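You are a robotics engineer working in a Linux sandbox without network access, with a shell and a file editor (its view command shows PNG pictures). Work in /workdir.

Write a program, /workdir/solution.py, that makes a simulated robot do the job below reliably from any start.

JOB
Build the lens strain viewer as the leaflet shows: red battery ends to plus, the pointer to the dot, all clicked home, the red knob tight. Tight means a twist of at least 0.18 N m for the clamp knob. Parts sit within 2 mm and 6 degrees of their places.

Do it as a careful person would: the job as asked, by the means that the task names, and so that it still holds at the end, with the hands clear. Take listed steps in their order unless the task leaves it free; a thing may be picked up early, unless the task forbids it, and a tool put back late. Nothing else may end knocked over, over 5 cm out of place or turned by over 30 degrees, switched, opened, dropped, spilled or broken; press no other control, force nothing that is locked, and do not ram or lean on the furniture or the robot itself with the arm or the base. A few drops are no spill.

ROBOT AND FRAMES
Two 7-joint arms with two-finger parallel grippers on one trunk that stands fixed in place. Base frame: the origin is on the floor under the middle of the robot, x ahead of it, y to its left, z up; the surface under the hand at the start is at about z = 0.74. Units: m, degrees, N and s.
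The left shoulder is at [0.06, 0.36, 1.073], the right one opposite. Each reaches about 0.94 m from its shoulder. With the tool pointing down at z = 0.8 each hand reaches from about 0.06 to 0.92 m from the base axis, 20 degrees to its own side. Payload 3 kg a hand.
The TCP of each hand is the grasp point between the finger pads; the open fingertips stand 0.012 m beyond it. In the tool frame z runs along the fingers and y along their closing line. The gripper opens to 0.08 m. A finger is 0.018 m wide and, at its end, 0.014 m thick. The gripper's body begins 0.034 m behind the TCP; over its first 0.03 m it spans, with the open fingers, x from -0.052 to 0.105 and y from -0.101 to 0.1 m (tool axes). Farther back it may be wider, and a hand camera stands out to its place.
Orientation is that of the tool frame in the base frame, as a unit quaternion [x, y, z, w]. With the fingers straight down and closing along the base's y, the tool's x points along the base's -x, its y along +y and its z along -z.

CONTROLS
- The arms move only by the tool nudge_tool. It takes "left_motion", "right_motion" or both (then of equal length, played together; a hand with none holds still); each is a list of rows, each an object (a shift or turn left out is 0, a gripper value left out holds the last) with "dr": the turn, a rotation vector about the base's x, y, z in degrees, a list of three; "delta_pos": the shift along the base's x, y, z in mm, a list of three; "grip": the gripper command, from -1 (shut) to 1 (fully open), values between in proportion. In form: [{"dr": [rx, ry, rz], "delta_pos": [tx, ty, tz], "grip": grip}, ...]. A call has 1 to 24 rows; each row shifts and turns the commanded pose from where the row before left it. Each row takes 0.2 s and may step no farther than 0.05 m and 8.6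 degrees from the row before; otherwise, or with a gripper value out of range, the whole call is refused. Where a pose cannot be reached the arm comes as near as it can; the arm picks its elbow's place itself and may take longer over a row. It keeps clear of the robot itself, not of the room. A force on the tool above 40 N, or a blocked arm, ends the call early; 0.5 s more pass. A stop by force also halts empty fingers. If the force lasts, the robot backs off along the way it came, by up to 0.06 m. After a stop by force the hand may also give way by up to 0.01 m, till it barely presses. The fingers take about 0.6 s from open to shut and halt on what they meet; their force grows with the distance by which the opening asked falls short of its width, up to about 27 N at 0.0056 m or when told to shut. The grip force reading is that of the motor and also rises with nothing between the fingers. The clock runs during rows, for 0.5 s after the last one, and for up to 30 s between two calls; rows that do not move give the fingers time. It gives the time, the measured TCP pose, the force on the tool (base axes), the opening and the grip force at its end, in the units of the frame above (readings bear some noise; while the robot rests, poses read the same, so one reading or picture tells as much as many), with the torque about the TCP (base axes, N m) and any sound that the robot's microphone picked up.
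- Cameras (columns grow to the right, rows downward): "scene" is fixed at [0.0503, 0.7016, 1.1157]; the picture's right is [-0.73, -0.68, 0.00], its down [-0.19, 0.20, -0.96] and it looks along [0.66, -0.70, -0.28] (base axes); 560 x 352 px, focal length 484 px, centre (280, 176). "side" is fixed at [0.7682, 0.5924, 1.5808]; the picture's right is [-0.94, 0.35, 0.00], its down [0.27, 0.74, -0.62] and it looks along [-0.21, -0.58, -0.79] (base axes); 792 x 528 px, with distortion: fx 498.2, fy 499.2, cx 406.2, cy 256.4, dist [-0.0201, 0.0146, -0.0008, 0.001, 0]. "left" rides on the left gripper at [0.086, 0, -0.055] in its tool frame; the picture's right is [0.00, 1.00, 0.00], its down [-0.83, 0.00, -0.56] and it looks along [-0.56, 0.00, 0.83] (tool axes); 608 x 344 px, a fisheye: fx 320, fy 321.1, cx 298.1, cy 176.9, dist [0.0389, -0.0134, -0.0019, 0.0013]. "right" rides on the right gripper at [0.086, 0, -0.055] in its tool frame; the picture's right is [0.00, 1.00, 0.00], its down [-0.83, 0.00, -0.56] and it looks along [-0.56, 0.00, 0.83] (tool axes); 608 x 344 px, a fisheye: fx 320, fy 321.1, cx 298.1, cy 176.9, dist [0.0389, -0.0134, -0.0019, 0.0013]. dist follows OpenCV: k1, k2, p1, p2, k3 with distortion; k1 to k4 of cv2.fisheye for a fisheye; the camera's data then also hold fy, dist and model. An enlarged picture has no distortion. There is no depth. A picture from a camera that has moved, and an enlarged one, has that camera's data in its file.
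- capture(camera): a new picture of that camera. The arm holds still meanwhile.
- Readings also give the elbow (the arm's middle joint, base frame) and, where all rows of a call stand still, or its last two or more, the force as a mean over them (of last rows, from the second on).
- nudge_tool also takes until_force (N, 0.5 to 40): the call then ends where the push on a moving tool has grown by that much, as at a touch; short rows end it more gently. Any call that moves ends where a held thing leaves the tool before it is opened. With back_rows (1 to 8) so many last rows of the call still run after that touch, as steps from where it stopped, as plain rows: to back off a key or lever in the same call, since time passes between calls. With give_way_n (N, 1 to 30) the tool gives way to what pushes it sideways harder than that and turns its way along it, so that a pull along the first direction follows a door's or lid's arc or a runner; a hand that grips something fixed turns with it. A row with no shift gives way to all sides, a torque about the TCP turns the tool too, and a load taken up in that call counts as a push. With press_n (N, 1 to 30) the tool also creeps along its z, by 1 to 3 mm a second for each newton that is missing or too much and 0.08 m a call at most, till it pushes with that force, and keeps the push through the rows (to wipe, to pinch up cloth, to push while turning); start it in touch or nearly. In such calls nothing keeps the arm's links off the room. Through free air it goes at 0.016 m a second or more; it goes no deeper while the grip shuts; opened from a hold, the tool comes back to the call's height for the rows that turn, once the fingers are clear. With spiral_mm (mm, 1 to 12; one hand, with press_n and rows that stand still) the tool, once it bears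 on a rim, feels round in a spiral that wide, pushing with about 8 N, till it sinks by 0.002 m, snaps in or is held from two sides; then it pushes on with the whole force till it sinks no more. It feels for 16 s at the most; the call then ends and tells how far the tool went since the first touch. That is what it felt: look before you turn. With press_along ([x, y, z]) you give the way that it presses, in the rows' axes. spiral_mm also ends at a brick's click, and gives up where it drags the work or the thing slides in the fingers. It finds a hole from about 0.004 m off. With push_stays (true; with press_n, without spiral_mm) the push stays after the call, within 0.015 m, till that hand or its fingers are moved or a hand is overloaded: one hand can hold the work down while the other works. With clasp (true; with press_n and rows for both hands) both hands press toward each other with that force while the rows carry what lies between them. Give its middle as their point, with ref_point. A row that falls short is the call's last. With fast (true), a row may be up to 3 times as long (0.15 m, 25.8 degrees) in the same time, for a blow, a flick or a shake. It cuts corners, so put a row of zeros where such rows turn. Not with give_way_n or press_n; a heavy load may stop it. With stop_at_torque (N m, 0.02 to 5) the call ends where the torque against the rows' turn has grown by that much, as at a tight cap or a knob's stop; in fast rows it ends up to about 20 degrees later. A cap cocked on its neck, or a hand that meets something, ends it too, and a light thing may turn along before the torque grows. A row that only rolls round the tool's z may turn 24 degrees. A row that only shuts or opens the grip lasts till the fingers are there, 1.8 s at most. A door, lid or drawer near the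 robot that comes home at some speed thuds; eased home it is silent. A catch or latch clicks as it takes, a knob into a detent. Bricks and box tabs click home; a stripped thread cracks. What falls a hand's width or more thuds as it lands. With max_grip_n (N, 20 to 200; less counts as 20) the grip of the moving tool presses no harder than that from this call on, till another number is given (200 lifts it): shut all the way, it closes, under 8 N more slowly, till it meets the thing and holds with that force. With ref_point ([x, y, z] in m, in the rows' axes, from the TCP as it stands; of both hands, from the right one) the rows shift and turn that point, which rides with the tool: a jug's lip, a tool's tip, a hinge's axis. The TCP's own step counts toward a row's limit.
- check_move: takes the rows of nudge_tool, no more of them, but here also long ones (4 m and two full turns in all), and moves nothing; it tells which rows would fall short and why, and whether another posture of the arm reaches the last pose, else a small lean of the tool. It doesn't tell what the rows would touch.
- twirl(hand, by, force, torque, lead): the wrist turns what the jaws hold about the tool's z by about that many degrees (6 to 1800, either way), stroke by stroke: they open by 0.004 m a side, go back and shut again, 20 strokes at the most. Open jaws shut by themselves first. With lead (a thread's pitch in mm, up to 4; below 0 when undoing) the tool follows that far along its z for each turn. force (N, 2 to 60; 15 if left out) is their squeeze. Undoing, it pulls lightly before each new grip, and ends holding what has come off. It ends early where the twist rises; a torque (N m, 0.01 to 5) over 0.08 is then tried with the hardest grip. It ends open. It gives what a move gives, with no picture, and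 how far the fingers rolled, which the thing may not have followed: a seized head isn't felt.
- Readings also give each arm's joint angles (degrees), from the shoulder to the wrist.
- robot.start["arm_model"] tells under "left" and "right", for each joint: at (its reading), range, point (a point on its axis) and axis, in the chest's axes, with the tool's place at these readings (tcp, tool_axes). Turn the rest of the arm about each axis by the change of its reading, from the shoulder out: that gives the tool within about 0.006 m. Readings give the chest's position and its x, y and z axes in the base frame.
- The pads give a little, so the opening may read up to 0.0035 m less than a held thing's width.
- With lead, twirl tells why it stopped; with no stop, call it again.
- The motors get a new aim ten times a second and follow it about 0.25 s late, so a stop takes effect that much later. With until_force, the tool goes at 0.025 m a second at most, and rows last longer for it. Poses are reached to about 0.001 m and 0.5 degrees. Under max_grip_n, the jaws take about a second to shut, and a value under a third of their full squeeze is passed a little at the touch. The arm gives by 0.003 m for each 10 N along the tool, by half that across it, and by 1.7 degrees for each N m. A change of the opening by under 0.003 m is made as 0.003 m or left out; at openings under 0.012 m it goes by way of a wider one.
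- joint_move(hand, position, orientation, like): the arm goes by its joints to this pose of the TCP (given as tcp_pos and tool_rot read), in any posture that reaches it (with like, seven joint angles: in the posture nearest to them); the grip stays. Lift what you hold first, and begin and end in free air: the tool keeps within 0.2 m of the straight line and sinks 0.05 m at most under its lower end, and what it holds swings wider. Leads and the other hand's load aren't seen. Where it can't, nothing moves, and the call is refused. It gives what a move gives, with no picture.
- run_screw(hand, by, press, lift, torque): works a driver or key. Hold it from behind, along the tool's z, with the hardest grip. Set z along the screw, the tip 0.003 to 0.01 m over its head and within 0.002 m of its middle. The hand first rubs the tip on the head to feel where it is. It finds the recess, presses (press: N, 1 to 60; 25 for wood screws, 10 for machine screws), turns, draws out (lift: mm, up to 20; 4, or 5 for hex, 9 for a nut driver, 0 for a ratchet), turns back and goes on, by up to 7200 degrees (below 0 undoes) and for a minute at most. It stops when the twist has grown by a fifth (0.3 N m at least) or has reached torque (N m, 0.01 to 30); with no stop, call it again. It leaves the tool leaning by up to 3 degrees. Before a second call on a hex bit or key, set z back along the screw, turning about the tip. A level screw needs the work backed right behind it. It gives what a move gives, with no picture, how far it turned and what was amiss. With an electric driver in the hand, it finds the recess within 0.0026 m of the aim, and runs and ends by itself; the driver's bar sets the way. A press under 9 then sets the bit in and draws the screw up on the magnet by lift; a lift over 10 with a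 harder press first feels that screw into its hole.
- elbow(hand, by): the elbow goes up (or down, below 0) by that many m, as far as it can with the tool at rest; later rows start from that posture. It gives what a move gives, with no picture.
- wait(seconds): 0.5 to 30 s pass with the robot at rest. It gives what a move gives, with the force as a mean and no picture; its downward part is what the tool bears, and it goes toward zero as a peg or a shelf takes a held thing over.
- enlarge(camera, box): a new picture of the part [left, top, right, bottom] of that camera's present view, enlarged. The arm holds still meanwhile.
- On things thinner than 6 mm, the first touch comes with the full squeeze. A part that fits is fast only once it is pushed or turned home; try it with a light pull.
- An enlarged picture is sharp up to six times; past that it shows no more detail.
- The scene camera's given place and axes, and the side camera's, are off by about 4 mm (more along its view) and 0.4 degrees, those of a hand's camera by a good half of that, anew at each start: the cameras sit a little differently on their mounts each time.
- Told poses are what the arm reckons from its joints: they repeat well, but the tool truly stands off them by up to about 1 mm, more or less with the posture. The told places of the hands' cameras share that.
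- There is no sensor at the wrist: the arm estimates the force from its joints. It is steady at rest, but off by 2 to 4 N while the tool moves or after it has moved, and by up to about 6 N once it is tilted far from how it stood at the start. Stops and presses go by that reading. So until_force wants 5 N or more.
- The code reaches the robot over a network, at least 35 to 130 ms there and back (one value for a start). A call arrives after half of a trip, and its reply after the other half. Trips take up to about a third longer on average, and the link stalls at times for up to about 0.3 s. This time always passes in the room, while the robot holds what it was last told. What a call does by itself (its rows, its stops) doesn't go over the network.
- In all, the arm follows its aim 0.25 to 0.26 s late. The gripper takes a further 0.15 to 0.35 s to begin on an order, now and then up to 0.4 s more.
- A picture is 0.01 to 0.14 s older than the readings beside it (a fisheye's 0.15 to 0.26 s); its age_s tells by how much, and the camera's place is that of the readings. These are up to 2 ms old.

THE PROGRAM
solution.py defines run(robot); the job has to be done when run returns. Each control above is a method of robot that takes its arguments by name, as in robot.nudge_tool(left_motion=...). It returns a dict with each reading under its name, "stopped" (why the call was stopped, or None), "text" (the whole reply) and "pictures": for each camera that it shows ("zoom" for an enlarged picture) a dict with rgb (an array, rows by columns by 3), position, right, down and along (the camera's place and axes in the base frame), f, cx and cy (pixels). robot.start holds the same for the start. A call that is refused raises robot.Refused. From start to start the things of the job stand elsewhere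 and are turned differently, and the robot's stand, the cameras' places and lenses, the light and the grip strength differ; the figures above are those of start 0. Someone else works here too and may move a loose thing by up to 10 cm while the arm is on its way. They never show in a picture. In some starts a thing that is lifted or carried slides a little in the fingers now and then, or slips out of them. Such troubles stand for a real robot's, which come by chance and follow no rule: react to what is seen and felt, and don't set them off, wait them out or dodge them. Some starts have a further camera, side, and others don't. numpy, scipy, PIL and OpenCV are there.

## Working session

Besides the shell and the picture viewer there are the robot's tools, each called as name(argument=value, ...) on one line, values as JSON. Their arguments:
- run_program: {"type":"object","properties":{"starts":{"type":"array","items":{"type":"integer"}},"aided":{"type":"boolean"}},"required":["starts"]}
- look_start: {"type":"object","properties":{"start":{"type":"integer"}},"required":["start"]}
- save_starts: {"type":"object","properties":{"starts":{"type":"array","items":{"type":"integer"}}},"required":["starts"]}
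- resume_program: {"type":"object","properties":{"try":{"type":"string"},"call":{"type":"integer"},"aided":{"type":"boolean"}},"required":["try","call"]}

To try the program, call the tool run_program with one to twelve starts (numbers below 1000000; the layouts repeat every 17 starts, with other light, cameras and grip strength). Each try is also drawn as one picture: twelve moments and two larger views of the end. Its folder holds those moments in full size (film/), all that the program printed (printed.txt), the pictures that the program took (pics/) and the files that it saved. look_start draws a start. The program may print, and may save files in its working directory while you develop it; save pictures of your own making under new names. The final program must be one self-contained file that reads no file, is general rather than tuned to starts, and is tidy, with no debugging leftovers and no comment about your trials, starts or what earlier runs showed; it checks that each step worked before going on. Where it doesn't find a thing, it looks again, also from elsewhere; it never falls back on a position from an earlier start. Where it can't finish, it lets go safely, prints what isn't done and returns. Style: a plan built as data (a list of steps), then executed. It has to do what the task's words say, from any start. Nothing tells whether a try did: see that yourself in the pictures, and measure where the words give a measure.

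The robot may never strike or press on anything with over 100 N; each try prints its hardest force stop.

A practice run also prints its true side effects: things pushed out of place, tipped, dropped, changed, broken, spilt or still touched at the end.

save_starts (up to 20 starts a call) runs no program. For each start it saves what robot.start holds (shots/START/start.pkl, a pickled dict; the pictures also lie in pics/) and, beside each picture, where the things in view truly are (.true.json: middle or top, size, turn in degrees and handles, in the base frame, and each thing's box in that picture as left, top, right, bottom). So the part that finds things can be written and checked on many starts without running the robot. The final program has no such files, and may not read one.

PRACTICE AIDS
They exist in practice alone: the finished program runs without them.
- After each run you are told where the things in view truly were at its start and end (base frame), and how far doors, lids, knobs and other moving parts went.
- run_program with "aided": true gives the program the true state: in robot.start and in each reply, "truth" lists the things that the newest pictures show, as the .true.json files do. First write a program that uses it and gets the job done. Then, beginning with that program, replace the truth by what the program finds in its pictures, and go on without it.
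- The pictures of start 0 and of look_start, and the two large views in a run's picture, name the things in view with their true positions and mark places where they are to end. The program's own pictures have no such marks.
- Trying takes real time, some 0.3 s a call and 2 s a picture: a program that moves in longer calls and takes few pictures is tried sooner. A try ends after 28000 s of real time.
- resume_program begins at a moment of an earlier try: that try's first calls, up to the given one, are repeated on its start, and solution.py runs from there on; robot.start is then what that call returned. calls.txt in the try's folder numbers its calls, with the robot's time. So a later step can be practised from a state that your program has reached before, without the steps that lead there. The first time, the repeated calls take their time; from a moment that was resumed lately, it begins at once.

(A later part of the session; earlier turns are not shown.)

```bash
cd /workdir && ls && wc -l src/*.py && ls runs | tail -20
```

```text
dev
pics
runs
shots
solution.py
src
start0
   255 src/a_geom.py
    74 src/b_models.py
    33 src/c_hand.py
   208 src/d_vision.py
    69 src/e_kinds.py
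   277 src/f_find.py
   245 src/g_arm.py
   114 src/h_room.py
   215 src/i_grip.py
   194 src/j_scout.py
   315 src/k_build.py
    37 src/l_plan.py
  2036 total
033_start65
034_start71
034_start72
034_start73
034_start74
034_start75
034_start76
035_start68
035_start71
035_start76
035_start77
035_start78
035_start79
035_start80
035_start84
036_start86
036_start88
036_start90
036_start95
036_start98
```

```bash
cd /workdir && cat src/a_geom.py src/b_models.py src/c_hand.py
```

```text
"""Builds the lens strain viewer with two arms and their hand cameras.

Lengths are in mm and angles in degrees. A pose is a 4 x 4 matrix in the base frame.
"""
from collections import namedtuple
from dataclasses import dataclass
from itertools import product

import cv2
import numpy as np
from scipy.optimize import least_squares
from scipy.spatial import KDTree
from scipy.spatial.transform import Rotation
from scipy.stats import theilslopes

X, Y, Z = np.eye(3)


# ---------------------------------------------------------------- poses

def unit(v):
    v = np.asarray(v, float)
    return v / (np.linalg.norm(v, axis=-1, keepdims=True) + 1e-12)


def pose(place=(0, 0, 0), axes=None):
    T = np.eye(4)
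    T[:3, 3] = place
    if axes is not None:
        T[:3, :3] = axes
    return T


def shift(x=0.0, y=0.0, z=0.0):
    return pose((x, y, z))


def turn(axis, degrees):
    return pose(axes=Rotation.from_rotvec(unit(axis) * np.radians(degrees)).as_matrix())


def twist(v):
    """The pose for a shift v[:3] and a rotation vector v[3:6] in degrees."""
    return pose(v[:3], Rotation.from_rotvec(v[3:6], degrees=True).as_matrix())


def untwist(T):
    return np.r_[T[:3, 3], Rotation.from_matrix(T[:3, :3]).as_rotvec(degrees=True)]


def inverse(T):
    return pose(-T[:3, :3].T @ T[:3, 3], T[:3, :3].T)


def apply(T, points):
    return np.asarray(points, float) @ T[:3, :3].T + T[:3, 3]


def frame(place, z, x=X):
    """The pose with the given z axis whose x axis lies nearest to x."""
    z = unit(z)
    x = np.asarray(x, float) - z * (z @ x)
    x = unit(x if np.linalg.norm(x) > 1e-6 else np.cross(z, Y if abs(z[1]) < 0.9 else X))
    return pose(place, np.c_[x, np.cross(z, x), z])


def angle(a, b):
    return np.degrees(np.arccos(np.clip(unit(a) @ unit(b), -1, 1)))


def heading(v):
    return np.degrees(np.arctan2(v[1], v[0]))


def wrap(degrees, period=360):
    return (degrees + period / 2) % period - period / 2


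def apart(A, B):
    """The distance and the angle between two poses."""
    d = untwist(inverse(A) @ B)
    return np.linalg.norm(d[:3]), np.linalg.norm(d[3:])


def blend(A, B, share):
    """The pose that share of the way from A to B."""
    axes = twist(untwist(inverse(A) @ B) * share)[:3, :3]
    return pose(A[:3, 3] + share * (B[:3, 3] - A[:3, 3]), A[:3, :3] @ axes)


# ---------------------------------------------------------------- shapes

class Solid:
    """A profile of (radius, z) points swept round an axis, or round a rectangle with the half sides `core`.

    The profile runs from the underside outward and up. `lines` numbers the points whose rings show
    as edges from any side; other rings count only where they bound the outline.
    """
    RIM = 16.0

    def __init__(self, profile, core=(0, 0), at=None, lines=(), outline=True, colour=None):
        self.profile, self.core = np.array(profile, float), np.array(core, float)
        self.at = np.eye(4) if at is None else at
        self.lines, self.outline, self.colour = lines, outline, colour
        self.back = inverse(self.at)
        self.grid = max(0.2, np.ptp(self.profile, axis=0).max() / 300)
        filled = self.profile.copy()
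        filled[filled[:, 0] == 0, 0] = -self.core.min() - self.RIM - 1
        self.low = np.array([-self.core.min() - 1, filled[:, 1].min() - self.RIM])
        self.high = filled.max(0) + self.RIM
        inside = np.zeros(np.ceil((self.high - self.low) / self.grid).astype(int)[::-1] + 1, np.uint8)
        cv2.fillPoly(inside, [np.round((filled - self.low) / self.grid).astype(np.int32)], 1)
        depth = cv2.distanceTransform(inside, cv2.DIST_L2, cv2.DIST_MASK_PRECISE)
        away = cv2.distanceTransform(1 - inside, cv2.DIST_L2, cv2.DIST_MASK_PRECISE)
        self.table = (away - np.maximum(depth - 1, 0)) * self.grid

    def distance(self, points):
        p = apply(self.back, points)
        u, v = np.abs(p[..., 0]) - self.core[0], np.abs(p[..., 1]) - self.core[1]
        r = np.hypot(np.maximum(u, 0), np.maximum(v, 0)) + np.minimum(np.maximum(u, v), 0)
        r0, z0 = np.minimum(r, self.high[0]), np.clip(p[..., 2], self.low[1], self.high[1])
        near = self.table[((z0 - self.low[1]) / self.grid + 0.5).astype(int),
                          ((r0 - self.low[0]) / self.grid + 0.5).astype(int)]
        return near + np.hypot(r - r0, p[..., 2] - z0)

    def ring(self, r, z, step):
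        """Points round the solid at a profile point, with their outward directions."""
        count = 4 * max(1, int(round(np.pi * r / 2 / step)))
        a = (np.arange(count) + 0.5) * 2 * np.pi / count
        out = np.c_[np.cos(a), np.sin(a)]
        base, outs = [np.sign(out) * self.core], [out]
        for k in (0, 1):
            n = int(round(2 * self.core[k] / step))
            along = ((np.arange(n) + 0.5) / max(n, 1) * 2 - 1) * self.core[k]
            for side in (-1, 1):
                base.append(np.outer(along, np.eye(2)[k]) + side * self.core[1 - k] * np.eye(2)[1 - k])
                outs.append(np.tile(side * np.eye(2)[1 - k], (n, 1)))
        out = np.concatenate(outs)
        return np.c_[np.concatenate(base) + r * out, np.full(len(out), z)], np.c_[out, np.zeros(len(out))]

    def surface(self, step):
        points = [self.profile[-1:]]
        for a, b in zip(self.profile[:-1], self.profile[1:]):
            points.append(np.linspace(a, b, int(np.ceil(np.linalg.norm(b - a) / step)), endpoint=False))
        return apply(self.at, np.concatenate([self.ring(r, z, step)[0] for r, z in np.concatenate(points)]))

    def pieces(self):
        """Point sets whose convex hulls together cover the solid."""
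        rising = [(a, b) for a, b in zip(self.profile[:-1], self.profile[1:]) if b[1] - a[1] > 0.5]
        a = (np.arange(20) + 0.5) * np.pi / 10
        out = np.c_[np.cos(a), np.sin(a)]
        rings = [[np.c_[np.sign(out) * self.core + r * out, np.full(20, z)] for r, z in ends] for ends in rising]
        return [apply(self.at, np.concatenate(pair)) for pair in rings]

    def edges(self, eye, step):
        """Points and directions of the edges that would show to an eye if nothing were in the way."""
        eye = apply(self.back, eye)
        run = np.diff(self.profile, axis=0)
        normal = unit(np.c_[run[:, 1], -run[:, 0]])
        points, ways = [np.zeros((0, 3))], [np.zeros((0, 3))]
        for k, (r, z) in enumerate(self.profile[1:-1], 1):
            convex = run[k - 1, 0] * run[k, 1] > run[k - 1, 1] * run[k, 0]
            if k not in self.lines and not (convex and self.outline):
                continue
            p, out = self.ring(r, z, step)
            front = [((eye - p) * (n[0] * out + n[1] * Z)).sum(1) > 0 for n in normal[k - 1:k + 1]]
            keep = front[0] | front[1] if k in self.lines else front[0] != front[1]
            points.append(p[keep])
            ways.append(np.cross(Z, out[keep]))
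        corners = {(a * self.core[0], b * self.core[1]) for a in (-1, 1) for b in (-1, 1)}
        for (r, z), d, n in zip(self.profile, run, normal):
            count = int(np.linalg.norm(d) / step + 0.3)
            if n[0] < 0.2 or count == 0 or not self.outline:
                continue
            for corner in map(np.array, corners):
                e = eye[:2] - corner
                cosine = (r - n[1] * (eye[2] - z) / n[0]) / (np.linalg.norm(e) + 1e-9)
                for side in (-1, 1) if abs(cosine) < 1 else ():
                    a = np.arctan2(e[1], e[0]) + side * np.arccos(cosine)
                    out = np.array([np.cos(a), np.sin(a)])
                    if (out * corner >= 0).all():
                        way = np.r_[d[0] * out, d[1]]
                        points.append(np.r_[corner + r * out, z] + np.outer((np.arange(count) + 0.5) / count, way))
                        ways.append(np.tile(unit(way), (count, 1)))
        return apply(self.at, np.concatenate(points)), np.concatenate(ways) @ self.at[:3, :3].T


def block(half_x, half_y, low, high, at=None, round_by=0.2, **more):
    return Solid([(0, low), (round_by, low), (round_by, high), (0, high)],
                 (half_x - round_by, half_y - round_by), at, **more)


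class Shape:
    """Solids, less the hollows `cuts`, with the closed outlines `marks` drawn on them."""

    def __init__(self, solids, cuts=(), marks=(), step=1.5):
        self.solids, self.cuts, self.step = solids, cuts, step
        self.points = np.concatenate([s.surface(2 * step) for s in solids])
        self.middle = (self.points.min(0) + self.points.max(0)) / 2
        self.reach = np.linalg.norm(self.points - self.middle, axis=1).max()
        self.pieces = [(s.colour, piece) for s in solids for piece in s.pieces()]
        points, ways = [np.zeros((0, 3))], [np.zeros((0, 3))]
        for corners in marks:
            for a, b in zip(corners, np.roll(corners, -1, 0)):
                count = max(1, int(np.linalg.norm(b - a) / min(step, 1.5)))
                points.append(a + np.outer((np.arange(count) + 0.5) / count, b - a))
                ways.append(np.tile(unit(b - a), (count, 1)))
        self.marks = np.concatenate(points), np.concatenate(ways)

    def distance(self, points):
        d = np.min([s.distance(points) for s in self.solids], 0)
        for cut in self.cuts:
            d = np.maximum(d, -cut.distance(points))
        return d

    def edges(self, eye):
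        found = [s.edges(eye, self.step) for s in self.solids] + [self.marks]
        return np.concatenate([f[0] for f in found]), np.concatenate([f[1] for f in found])


def clearance(points, bodies, limit=50.0):
    """How far each point is from the nearest of the (shape, pose) bodies, up to the limit."""
    d = np.full(points.shape[:-1], float(limit))
    for shape, T in bodies:
        near = ((points - apply(T, shape.middle)) ** 2).sum(-1) < (shape.reach + limit) ** 2
        if near.any():
            d[near] = np.minimum(d[near], shape.distance(apply(inverse(T), points[near])))
    return d


def in_sight(points, eye, bodies, margin=-0.25):
    """Which points no body hides from the eye."""
    steps = np.r_[0.6, 1.2, 2, 3, 4.5, np.arange(6, 36, 2.0), np.arange(36, 180, 5.0)]
    steps = steps[steps < np.linalg.norm(eye - points, axis=1).min(initial=999) - 40]
    rays = points[:, None] + steps[:, None] * unit(eye - points)[:, None]
    return clearance(rays, bodies, 5).min(1, initial=5) > margin


def mark(corners, x, y, z):
    return np.c_[np.array(corners, float), np.zeros(len(corners))] + (x, y, z)


def bar(half_x, half_y):
    return [(-half_x, -half_y), (half_x, -half_y), (half_x, half_y), (-half_x, half_y)]


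def cross(arm, half):
    quarter = np.array([(arm, -half), (arm, half), (half, half)])
    return np.concatenate([quarter @ turn(Z, a)[:2, :2].T for a in (0, 90, 180, 270)])


def disc(radius):
    a = np.linspace(0, 2 * np.pi, 16, endpoint=False)
    return radius * np.c_[np.cos(a), np.sin(a)]



# ---------------------------------------------------------------- what stands on the table

TABLE_HEIGHT = 740.0


def housing_shape():
    """The housing, with its origin in the middle of the top face."""
    body = Solid([(0, -38), (7, -38), (8.4, -34.7), (8.4, -1.3), (7.1, 0), (0, 0)], (60.6, 81.6), colour="white")
    socket = Solid([(0, 0), (19.1, 0), (19.1, 6.7), (18.1, 7.7), (0, 7.7)], at=shift(31), lines=(1,), colour="dark")
    shaft = block(2.25, 3, 0, 8.8, shift(33, -66), outline=False)
    clips = [block(10.3, half, -23, top, shift(-37, y), outline=False, colour="dark")
             for y, half, top in ((0, 3, -5), (-47.5, 3, -9), (-9.5, 3, -9), (9.5, 3, -9), (47.5, 3, -9))]
    marks = [mark(disc(2), 14, -66, 0), mark(bar(6.15, 6.15), 31, 68, -1.3), mark(bar(24.9, 54.2), -37, 0, -1.3)]
    for x, z in ((-3, 0), (-19.5, -22.9), (-54.5, -22.9)):
        marks += [mark(cross(4.5, 0.8), x, y, z) for y in (-45.15, 12.2)]
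        marks += [mark(bar(0.8, 3.5), x, y, z) for y in (45.15, -12.2)]
    cuts = [block(25.2, 54.5, -23, 20, shift(-37)), block(6.4, 6.4, -20, 20, shift(31, 68))]
    return Shape([body, socket, shaft, *clips], cuts, marks, step=2.5)


def board_shape(fixtures):
    """A parts board, with its origin in the middle of the top face."""
    return Shape([block(125, 125, -12, 0)] + [block(dx, dy, 0, top, shift(x, y)) for x, y, dx, dy, top in fixtures], step=4)


HOUSING = housing_shape()
CRADLES = [(-92.2 + x, y, dx, 2.9, top) for y in (-13.8, 24.1, 61.2, 99.1)
           for x, dx, top in ((-9.2, 1.8, 12.6), (0, 9, 4.4), (9.2, 1.8, 12.6))]
LEFT_BOARD = board_shape([(70, -80, 16, 16, 18), (76, 4.5, 26.5, 4, 7), (76, 89.2, 16, 4, 7), *CRADLES])
RIGHT_BOARD = board_shape([(-85, 85, 10, 14, 8), (74.7, 82.5, 2.4, 2.4, 8)])
LEAFLET = Shape([block(3, 214, -3, 300, shift(2) @ turn(Y, 27), colour="any"),
                 block(60, 205, 0, 130, shift(134), colour="any")], step=8)


# ---------------------------------------------------------------- the parts, with z up as they sit when built in

def lathe(colour, *profile, **more):
    return Solid(profile, colour=colour, **more)


def pane(radius, low, high):
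    """A glass or a filter, in which any colour may show."""
    return lathe("any", (0, low), (radius, low), (radius, high), (0, high), outline=False)


BATTERY = Shape([lathe("blue", (0, -25), (6.5, -25), (7, -24.5), (7, 10.5), (0, 10.5), lines=(3,)),
                 lathe("red", (0, 10.5), (7, 10.5), (7, 23.3), (6.5, 23.8), (0, 23.8)),
                 lathe(None, (0, 23.8), (2.3, 23.8), (2.3, 25), (0, 25), outline=False)], step=1)
COVER = Shape([block(59, 28, 3.3, 6.3, round_by=3, colour="dark"),
               Solid([(0, 0), (0.3, 0), (1.8, 1.5), (1.8, 3.3), (0, 3.3)], (52.7, 23.1), colour="dark"),
               block(17.3, 4.1, 6.3, 17.3, round_by=1.5, colour="dark")], step=2)
DIMMER = Shape([lathe("dark", (0, 0), (11.2, 0), (12, 0.8), (12, 15), (11, 16), (0, 16))], step=1)
LAMP = Shape([lathe("green", (0, 0), (12.5, 0), (13, 0.5), (13, 11.9), (11.7, 13.2), (0, 13.2)),
              lathe("yellow", (0, 13.2), (7, 13.2), (6.2, 14.5), (0, 14.5), lines=(1,))], step=1)
PINS = Shape([lathe(None, (0, -7.8), (0.6, -7.8), (1.4, -6.3), (1.4, 0), (0, 0), at=shift(y=y)) for y in (-6, 6)], step=0.6)
CUP = Shape([lathe("white", (0, 24), (19.7, 24), (19.7, 1.2), (20.9, 0), (23, 0), (23, 26.6), (21.6, 28), (0, 28))], step=1.3)
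TEAL = Shape([lathe("teal", (0, 7.5), (18, 7.5), (19, 9), (23.6, 9), (23.6, 1), (24.6, 0), (27.5, 0), (27.5, 12.5),
                    (18.8, 12.5), (18.8, 10.8), (0, 10.8), lines=(2, 9)), pane(18.8, 9, 10.8)], step=1.5)
COLUMN = Shape([block(6, 6, 0, 15.7, colour="white"), block(8, 8, 15.7, 90.6, colour="white"),
                block(12, 12, 90.6, 96.2, colour="white"), block(5, 5, 96.2, 119, colour="white"),
                lathe(None, (0, 119), (2.85, 119), (2.85, 134), (1.9, 135), (0, 135))], step=1.5)
ARM = Shape([lathe("dark", (21.5, 5), (21.5, 0), (27.8, 0), (27.8, 10.2), (21.5, 10.2), (21.5, 5), at=shift(68)),
             block(13.5, 12.6, 0, 23.6, round_by=4.7, colour="dark"),
             block(18, 12.5, 0, 10.2, shift(26), colour="dark")],
            [block(5.3, 5.3, -5, 30)], [mark(bar(5.3, 5.3), 0, 0, 23.6)], step=2)
CLAMP = Shape([lathe("red", (3.3, 5), (3.3, 0), (8.8, 0), (8.8, 5.1), (14, 5.1), (14, 15.2), (3.3, 15.2), (3.3, 5),
                     lines=(1, 6))], step=1)
YELLOW = Shape([lathe("yellow", (0, 2.8), (17.9, 2.8), (17.9, 0), (19.5, 0), (21.1, 1.6), (21.1, 8), (26, 8), (26, 19),
                      (19, 19), (17.9, 17.9), (17.9, 6), (0, 6)), pane(17.9, 2.8, 6)], step=1.5)
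EYEPIECE = Shape([lathe("dark", (0, 11), (13.9, 11), (13.9, 0), (16.3, 0), (17.4, 1.1), (17.4, 7), (21, 7), (21, 18.6),
                        (24, 28), (21, 28), (17, 18.8), (14, 18.8), (14, 16), (0, 16), lines=(1, 12)),
                  pane(13.9, 11, 16)], step=1.3)


# ---------------------------------------------------------------- the hand, in its tool frame

LENS = frame((86, 0, -55), (-0.5624, 0, 0.8269), Y)
FINGER = Shape([block(9, 7.25, -6, 12, shift(y=7.25), round_by=1),
                block(10, 4, -11, 11, shift(0, 16, -14) @ turn(X, 30)),
                block(11, 7.5, -35, -22, shift(y=18.5))])
PALM = Shape([block(20, 104, -158, -34, round_by=5),
              block(13, 18, -82, -43, shift(-40)),
              block(13, 15, -25, 1, LENS @ turn(Z, 90)),
              block(32, 6, -6, 6, shift(52, 0, -82) @ turn(Y, -22)),
              Solid([(0, -290), (46, -290), (46, -105), (0, -105)])], step=4)


def fingers(tool, gap):
    return [(FINGER, tool @ turn(Z, a) @ shift(y=gap / 2)) for a in (0, 180)]


def finger_points(gap):
    one = FINGER.points + gap / 2 * Y
    return np.r_[one, one * (1, -1, 1)]


def upright(place, yaw=0.0, pitch=0.0):
    """A tool pose with the fingers down; a pitch above 0 raises the camera's side."""
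    return shift(*place) @ turn(Z, yaw) @ turn(Y, 180 + pitch)


def looking_at(point, distance, yaw, pitch):
    """The tool pose that puts a point on the camera's axis."""
    return upright(point - apply(upright((0, 0, 0), yaw, pitch) @ LENS, (0, 0, distance)), yaw, pitch)
```

```bash
cd /workdir && cat src/d_vision.py src/e_kinds.py
```

```text
# ---------------------------------------------------------------- pictures

class View:
    """An enlarged picture, which has no distortion, with the pose of its camera."""

    def __init__(self, picture):
        u, _, vt = np.linalg.svd(np.c_[picture["right"], picture["down"], picture["along"]])
        self.T = pose(np.array(picture["position"]) * 1000, u @ vt)
        self.rgb = np.asarray(picture["rgb"])
        self.f, self.centre = picture["f"], np.array([picture["cx"], picture["cy"]]) - 0.5
        self.blurred, self.maps = {}, None
        self.tool, self.hand, self.cast = None, [], None

    @property
    def eye(self):
        return self.T[:3, 3]

    def project(self, points):
        p = (np.asarray(points, float) - self.eye) @ self.T[:3, :3]
        return self.centre + self.f * p[..., :2] / np.maximum(p[..., 2:], 1.0)

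    def rays(self, pixels):
        p = (np.asarray(pixels, float) - self.centre) / self.f
        return unit(np.concatenate([p, np.ones_like(p[..., :1])], -1) @ self.T[:3, :3].T)

    def on_level(self, pixels, z):
        ray = self.rays(pixels)
        return self.eye + ray * (z - self.eye[2]) / np.minimum(ray[..., 2:], -0.05)

    def scale(self, points):
        """Pixels per mm at these points."""
        return self.f / np.maximum((np.asarray(points, float) - self.eye) @ self.T[:3, 2], 1.0)

    def holds(self, pixels, margin=3):
        return ((pixels > margin) & (pixels < np.array(self.rgb.shape[1::-1]) - 1 - margin)).all(-1)

    def sample(self, pixels, blur=1.0):
        """Log colours at a two-dimensional array of pixels."""
        level = max(0, int(round(2 * np.log2(blur / 0.7))))
        if level not in self.blurred:
            smooth = cv2.GaussianBlur(self.rgb.astype(np.float32), (0, 0), 0.7 * 2 ** (level / 2))
            self.blurred[level] = np.log(smooth + 25)
        pixels = pixels.astype(np.float32)
        return cv2.remap(self.blurred[level], pixels[..., 0], pixels[..., 1], cv2.INTER_LINEAR,
                         borderMode=cv2.BORDER_REPLICATE)

    def colours(self):
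        if self.maps is None:
            self.maps = colour_maps(self.rgb, self.cast)
            hidden = cv2.dilate(self.cover(self.hand), np.ones((21, 21), np.uint8))
            self.maps["seen"] = 1 - hidden.astype(np.float32)
        return self.maps

    def cover(self, bodies, colours=None):
        """The pixels on which the bodies, or their pieces of these colours, fall."""
        mask = np.zeros(self.rgb.shape[:2], np.uint8)
        for shape, T in bodies:
            for colour, piece in shape.pieces:
                points = apply(T, piece)
                points = points[(points - self.eye) @ self.T[:3, 2] > 10]
                if len(points) and (colours is None or colour in colours):
                    cv2.fillConvexPoly(mask, cv2.convexHull(self.project(points).round().astype(np.int32)), 1)
        return mask

    def read(self, picture, points):
        """A map's values where a two-dimensional array of points falls; 0 outside the picture."""
        pixels = self.project(points).astype(np.float32)
        return cv2.remap(picture, pixels[..., 0], pixels[..., 1], cv2.INTER_LINEAR)


def ramp(value, none, full):
    return np.clip((value - none) / (full - none), 0, 1)


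def tints(rgb):
    """Red over green, blue over green and brightness, as logarithms."""
    r, g, b = cv2.split(np.log(cv2.GaussianBlur(rgb.astype(np.float32), (0, 0), 1) + 4))
    return r - g, b - g, (r + g + b) / 3


def table_tint(rgb):
    """How a camera renders the green table, from a picture that shows much of it."""
    tint = np.stack(tints(rgb)[:2], -1).reshape(-1, 2)
    tint = tint[(tint[:, 0] < 0.07) & (tint[:, 1] < 0.02) & (tint.sum(1) < -0.08)]
    for reach in (0.15, 0.06, 0.03):
        tint = tint[np.linalg.norm(tint - np.median(tint, 0), axis=1) < reach]
    return np.median(tint, 0)


def colour_maps(rgb, cast):
    """For each colour of the job, how well each pixel agrees with it, from 0 to 1."""
    red, blue, light = tints(rgb)
    red, blue = red - cast[0], blue - cast[1]
    glare = ramp(light, 5.35, 5.45)
    table = ramp(np.hypot(red - 0.01, blue + 0.01), 0.11, 0.06) * (1 - glare)
    wood = ramp(red - blue, 0.26, 0.36) * ramp(np.abs(red + 0.7 * blue - 0.13), 0.2, 0.12) * ramp(blue, -0.65, -0.5)
    sums = [cv2.GaussianBlur(cv2.resize(m, None, fx=0.125, fy=0.125, interpolation=cv2.INTER_AREA), (0, 0), 9)
            for m in (table * light + wood * (light - 0.25), table + wood)]
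    ground = (sums[0] + 0.05 * (sums[0].sum() + 5) / (sums[1].sum() + 1)) / (sums[1] + 0.05)
    light = light - cv2.resize(ground, light.shape[::-1])
    grey = ramp(red, -0.12, -0.04) * ramp(blue, 0.36, 0.26) * ramp(red + blue, 0, 0.08)
    grey = (1 - table) * ramp(red - blue, 0.36, 0.26) * np.maximum(grey, glare)
    black = ramp(light + 0.3 * table, -0.35, -0.65) * ramp(np.hypot(red - 0.2, blue + 0.05), 0.42, 0.32)
    pale = np.maximum(ramp(light - 2.5 * (blue - red + 0.1), -0.15, 0.1), glare)
    return {"table": table * (1 - black), "wood": wood * ramp(light, -0.5, -0.2), "grey": grey,
            "white": grey * pale, "dark": np.maximum(black, grey * (1 - pale)),
            "blue": ramp(blue, 0.25, 0.4) * ramp(blue - red, 0.2, 0.4),
            "red": ramp(red, 0.5, 0.7) * ramp(red + blue, 0.1, 0.35),
            "yellow": ramp(red + blue, -0.12, -0.25) * ramp(red, -0.02, 0.08) * ramp(blue, -0.25, -0.35),
            "green": ramp(red + blue, -0.15, -0.3) * ramp(red, 0.08, -0.02) * ramp(blue - 0.15 * red, -0.1, -0.18),
            "teal": ramp(red, -0.1, -0.25) * ramp(blue - 0.15 * red, -0.18, -0.1) * ramp(blue + 0.2 * red, 0.3, 0.2)}


def visible_edges(view, shape, T, others=()):
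    """The points and directions, in the shape's frame, of the edges that the view should show."""
    points, ways = shape.edges(apply(inverse(T), view.eye))
    world = apply(T, points)
    keep = view.holds(view.project(world))
    keep[keep] = in_sight(world[keep], view.eye, [(shape, T), *others])
    if view.hand:
        keep[keep] = in_sight(world[keep], view.eye, view.hand, 0.5)
    return points[keep], ways[keep]


def match_edges(view, T, points, ways, width):
    """Seeks each edge point within `width` mm across its edge.

    Gives the pixels found, the unit directions across the edges and a weight for each, 0 where none shows.
    """
    if len(points) == 0:
        return np.zeros((0, 2)), np.zeros((0, 2)), np.zeros(0)
    world = apply(T, points)
    pixels, scale = view.project(world), view.scale(world)
    along = unit(view.project(apply(T, points + 0.1 * ways)) - pixels)
    across = along[:, ::-1] * (1, -1)
    pitch = max(0.5, width * np.median(scale) / 10)
    count = int(np.ceil(max(width * np.median(scale), 1.5) / pitch)) + 2
    offsets = np.arange(-count, count + 1) * pitch
    line = pixels[:, None] + offsets[:, None] * across[:, None]
    spread = np.maximum(0.3 * scale, 1)[:, None, None] * along[:, None]
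    colours = sum(view.sample(line + k * spread, 0.7 * pitch) for k in (-1, 0, 1)) / 3
    slope = np.linalg.norm(colours[:, 2:] - colours[:, :-2], axis=2) / (2 * pitch) * max(1.5, pitch)
    before, middle, after = slope[:, :-2], slope[:, 1:-1], slope[:, 2:]
    peaks = np.where((middle >= before) & (middle > after), middle, 0)
    best = (np.sqrt(peaks) * np.exp(-0.5 * (offsets[2:-2] / offsets[-3]) ** 2)).argmax(1)
    a, b, c, strength = (m[np.arange(len(best)), best] for m in (before, middle, after, peaks))
    offset = offsets[2:-2][best] + pitch * np.clip(0.5 * (a - c) / np.minimum(a - 2 * b + c, -1e-6), -0.5, 0.5)
    return pixels + offset[:, None] * across, across, np.clip((strength - 0.02) / 0.06, 0, 1)


Match = namedtuple("Match", "T share surplus")  # the share of the expected edges found; their length less the missing


def fit(shape, start, views, widths=(3, 1.5, 0.8, 0.4), leeway=(20, 20, 20, 30, 30, 30), axes=None, others=(),
        riding=None):
    """Moves a shape from `start` onto its edges in the views.

    `leeway` tells how far the pose may be off, along and about `axes` (else the base's). With `riding`,
    one pose for each view, the shape's pose is meant relative to these.
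    """
    axes = np.eye(3) if axes is None else axes[:3, :3]
    riding = riding or [np.eye(4)] * len(views)
    stiffness = 1 / np.array(leeway, float) ** 2
    state, share = np.zeros(6), 0.0

    def placed(v):
        return pose(start[:3, 3] + axes @ v[:3], twist(np.r_[0, 0, 0, axes @ v[3:]])[:3, :3] @ start[:3, :3])

    grain = np.median([1 / view.scale(apply(base @ start, shape.middle)) for view, base in zip(views, riding)])
    for width in np.maximum(widths, 2.5 * grain):
        T = placed(state)
        edges = [visible_edges(view, shape, base @ T, others) for view, base in zip(views, riding)]
        if sum(len(points) for points, _ in edges) < 12:
            return Match(T, 0.0, 0.0)
        for _ in range(2):
            T = placed(state)
            found = [match_edges(view, base @ T, *e, width) for view, base, e in zip(views, riding, edges)]
            weight = np.concatenate([f[2] for f in found])

            def misses(v):
                parts = []
                for view, base, (points, _), (pixels, across, _) in zip(views, riding, edges, found):
                    world = apply(base @ placed(v), points)
                    parts.append(((view.project(world) - pixels) * across).sum(1) / view.scale(world))
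                return np.concatenate(parts)

            miss = misses(state)
            slopes = np.stack([(misses(state + 0.01 * e) - miss) / 0.01 for e in np.eye(6)], 1)
            step = np.zeros(6)
            for spread in (0.6, 0.4, 0.25, 0.25):
                w = weight / (1 + ((miss + slopes @ step) / (spread * width)) ** 2) ** 2 / max(width, 0.7) ** 2
                step = -np.linalg.solve(slopes.T @ (slopes * w[:, None]) + np.diag(stiffness),
                                        slopes.T @ (w * miss) + stiffness * state)
            state = state + step
            share = np.mean(np.minimum(2 * weight, 1) * (np.abs(miss + slopes @ step) < max(0.45, 0.35 * width)))
    return Match(placed(state), share, (2 * share - 1) * len(miss) * shape.step)



def fit_about(shape, start, views, reach, enough, *settings, **more):
    """Fits a shape whose parallel edges invite a false match: from starts all round, till the share is enough."""
    matches = []
    for x, y in sorted(product((0, -reach, reach), repeat=2), key=np.linalg.norm):
        matches.append(fit(shape, shift(x, y) @ start, views, *settings, **more))
        if matches[-1].share > enough:
            break
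    return max(matches, key=lambda match: match.share)


# ---------------------------------------------------------------- what is known of each part beforehand

def facings(count):
    """Poses whose z axes cover the sphere, the upright ones first, each with a level y axis."""
    k = np.arange(count) + 0.5
    tilts, yaws = np.degrees(np.arccos(1 - 2 * k / count)), 137.508 * k
    return [np.eye(4), turn(Y, 180)] + [turn(Z, yaw) @ turn(Y, tilt) for yaw, tilt in zip(yaws, tilts)]


def spun(period, leans, step=8):
    """Poses of a flat or long thing, at any heading."""
    return [turn(Z, yaw) @ lean for lean in leans for yaw in np.arange(0, period, step)]


# The fingers close across a part's z axis, on a point that lies `depth` beyond the TCP.
# A grasp with a price under 20 may build the part in; the others serve only to move it.
Grasp = namedtuple("Grasp", "point width depth price")


def grasps(width, depth, prices):
    """Grasps on the axis, at the heights for which prices are given."""
    return [Grasp((0, 0, height), width, depth, price) for height, price in prices.items()]


@dataclass
class Kind:
    name: str
    shape: Shape
    poses: list            # how it may lie, for the search in the pictures
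    grasps: list
    spin: float = 15       # the turn about z from one closing line to the next
    period: float = 0      # the turn about z after which it fits its seat again; 0 for any
    rests: tuple = (0, 90)  # the tilts of z at which it can be set down, best first
    hollows: tuple = ()    # (x, z, radius) of openings, through which anything may show

    @property
    def round(self):
        return self.spin < 90

    @property
    def colours(self):
        return {solid.colour for solid in self.shape.solids} - {None, "any"}


ANY_WAY = facings(150)
FLAT = [np.eye(4), turn(X, 20), turn(X, -20), turn(Y, 12), turn(Y, -12), turn(X, 180)]
KINDS = {kind.name: kind for kind in (
    Kind("battery", BATTERY, spun(180, [turn(Y, tilt) for tilt in (90, 72, 108, 55, 125)]) + [np.eye(4)],
         grasps(14, 7.5, {0: 0, 4: 8, -4: 8, 10: 20, -10: 20, 17: 28, -17: 28}), rests=(90,)),
    Kind("cover", COVER, spun(180, FLAT, 6),
         [Grasp((x, 0, 13.5), 8, 6, abs(x)) for x in (0, -12, 12)], 180, 180, (0,)),
    Kind("dimmer knob", DIMMER, ANY_WAY, grasps(24, 6, {9: 0, 12: 8, 6: 20}), period=360),
    Kind("lamp", LAMP, ANY_WAY, grasps(26, 6, {8: 0, 10.5: 8, 4.5: 20}), period=180),
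    Kind("diffuser cup", CUP, ANY_WAY, grasps(46, 6, {16: 0, 21: 8, 9: 20})),
    Kind("teal ring", TEAL, ANY_WAY, grasps(55, 6, {8: 0, 10.5: 8, 4: 20}), hollows=((0, 13, 20), (0, 0, 21))),
    Kind("column", COLUMN, spun(90, [np.eye(4)]) + spun(360, [turn(Y, 88)], 5),
         grasps(10, 6, {107: 0}) + grasps(16, 6, {70: 15}), 90, 90, (90,)),
    Kind("filter arm", ARM, spun(360, FLAT[:3] + FLAT[5:]), grasps(25.2, 6, {17: 0}), 180, 360, (0,),
         ((68, 0, 22), (68, 10, 22))),
    Kind("clamp knob", CLAMP, ANY_WAY, grasps(28, 6, {10: 0, 12.5: 8, 7.5: 20})),
    Kind("yellow ring", YELLOW, ANY_WAY, grasps(52, 6, {15.5: 0, 17: 8, 11: 20}), hollows=((0, 19, 18), (0, 0, 18))),
    Kind("eyepiece", EYEPIECE, ANY_WAY, grasps(48, 3, {27.5: 0}) + grasps(44, 6, {14: 20}),
         hollows=((0, 19, 15), (0, 0, 14))))}


def kind_of(name):
    return KINDS[name.rstrip(" 12")]
```

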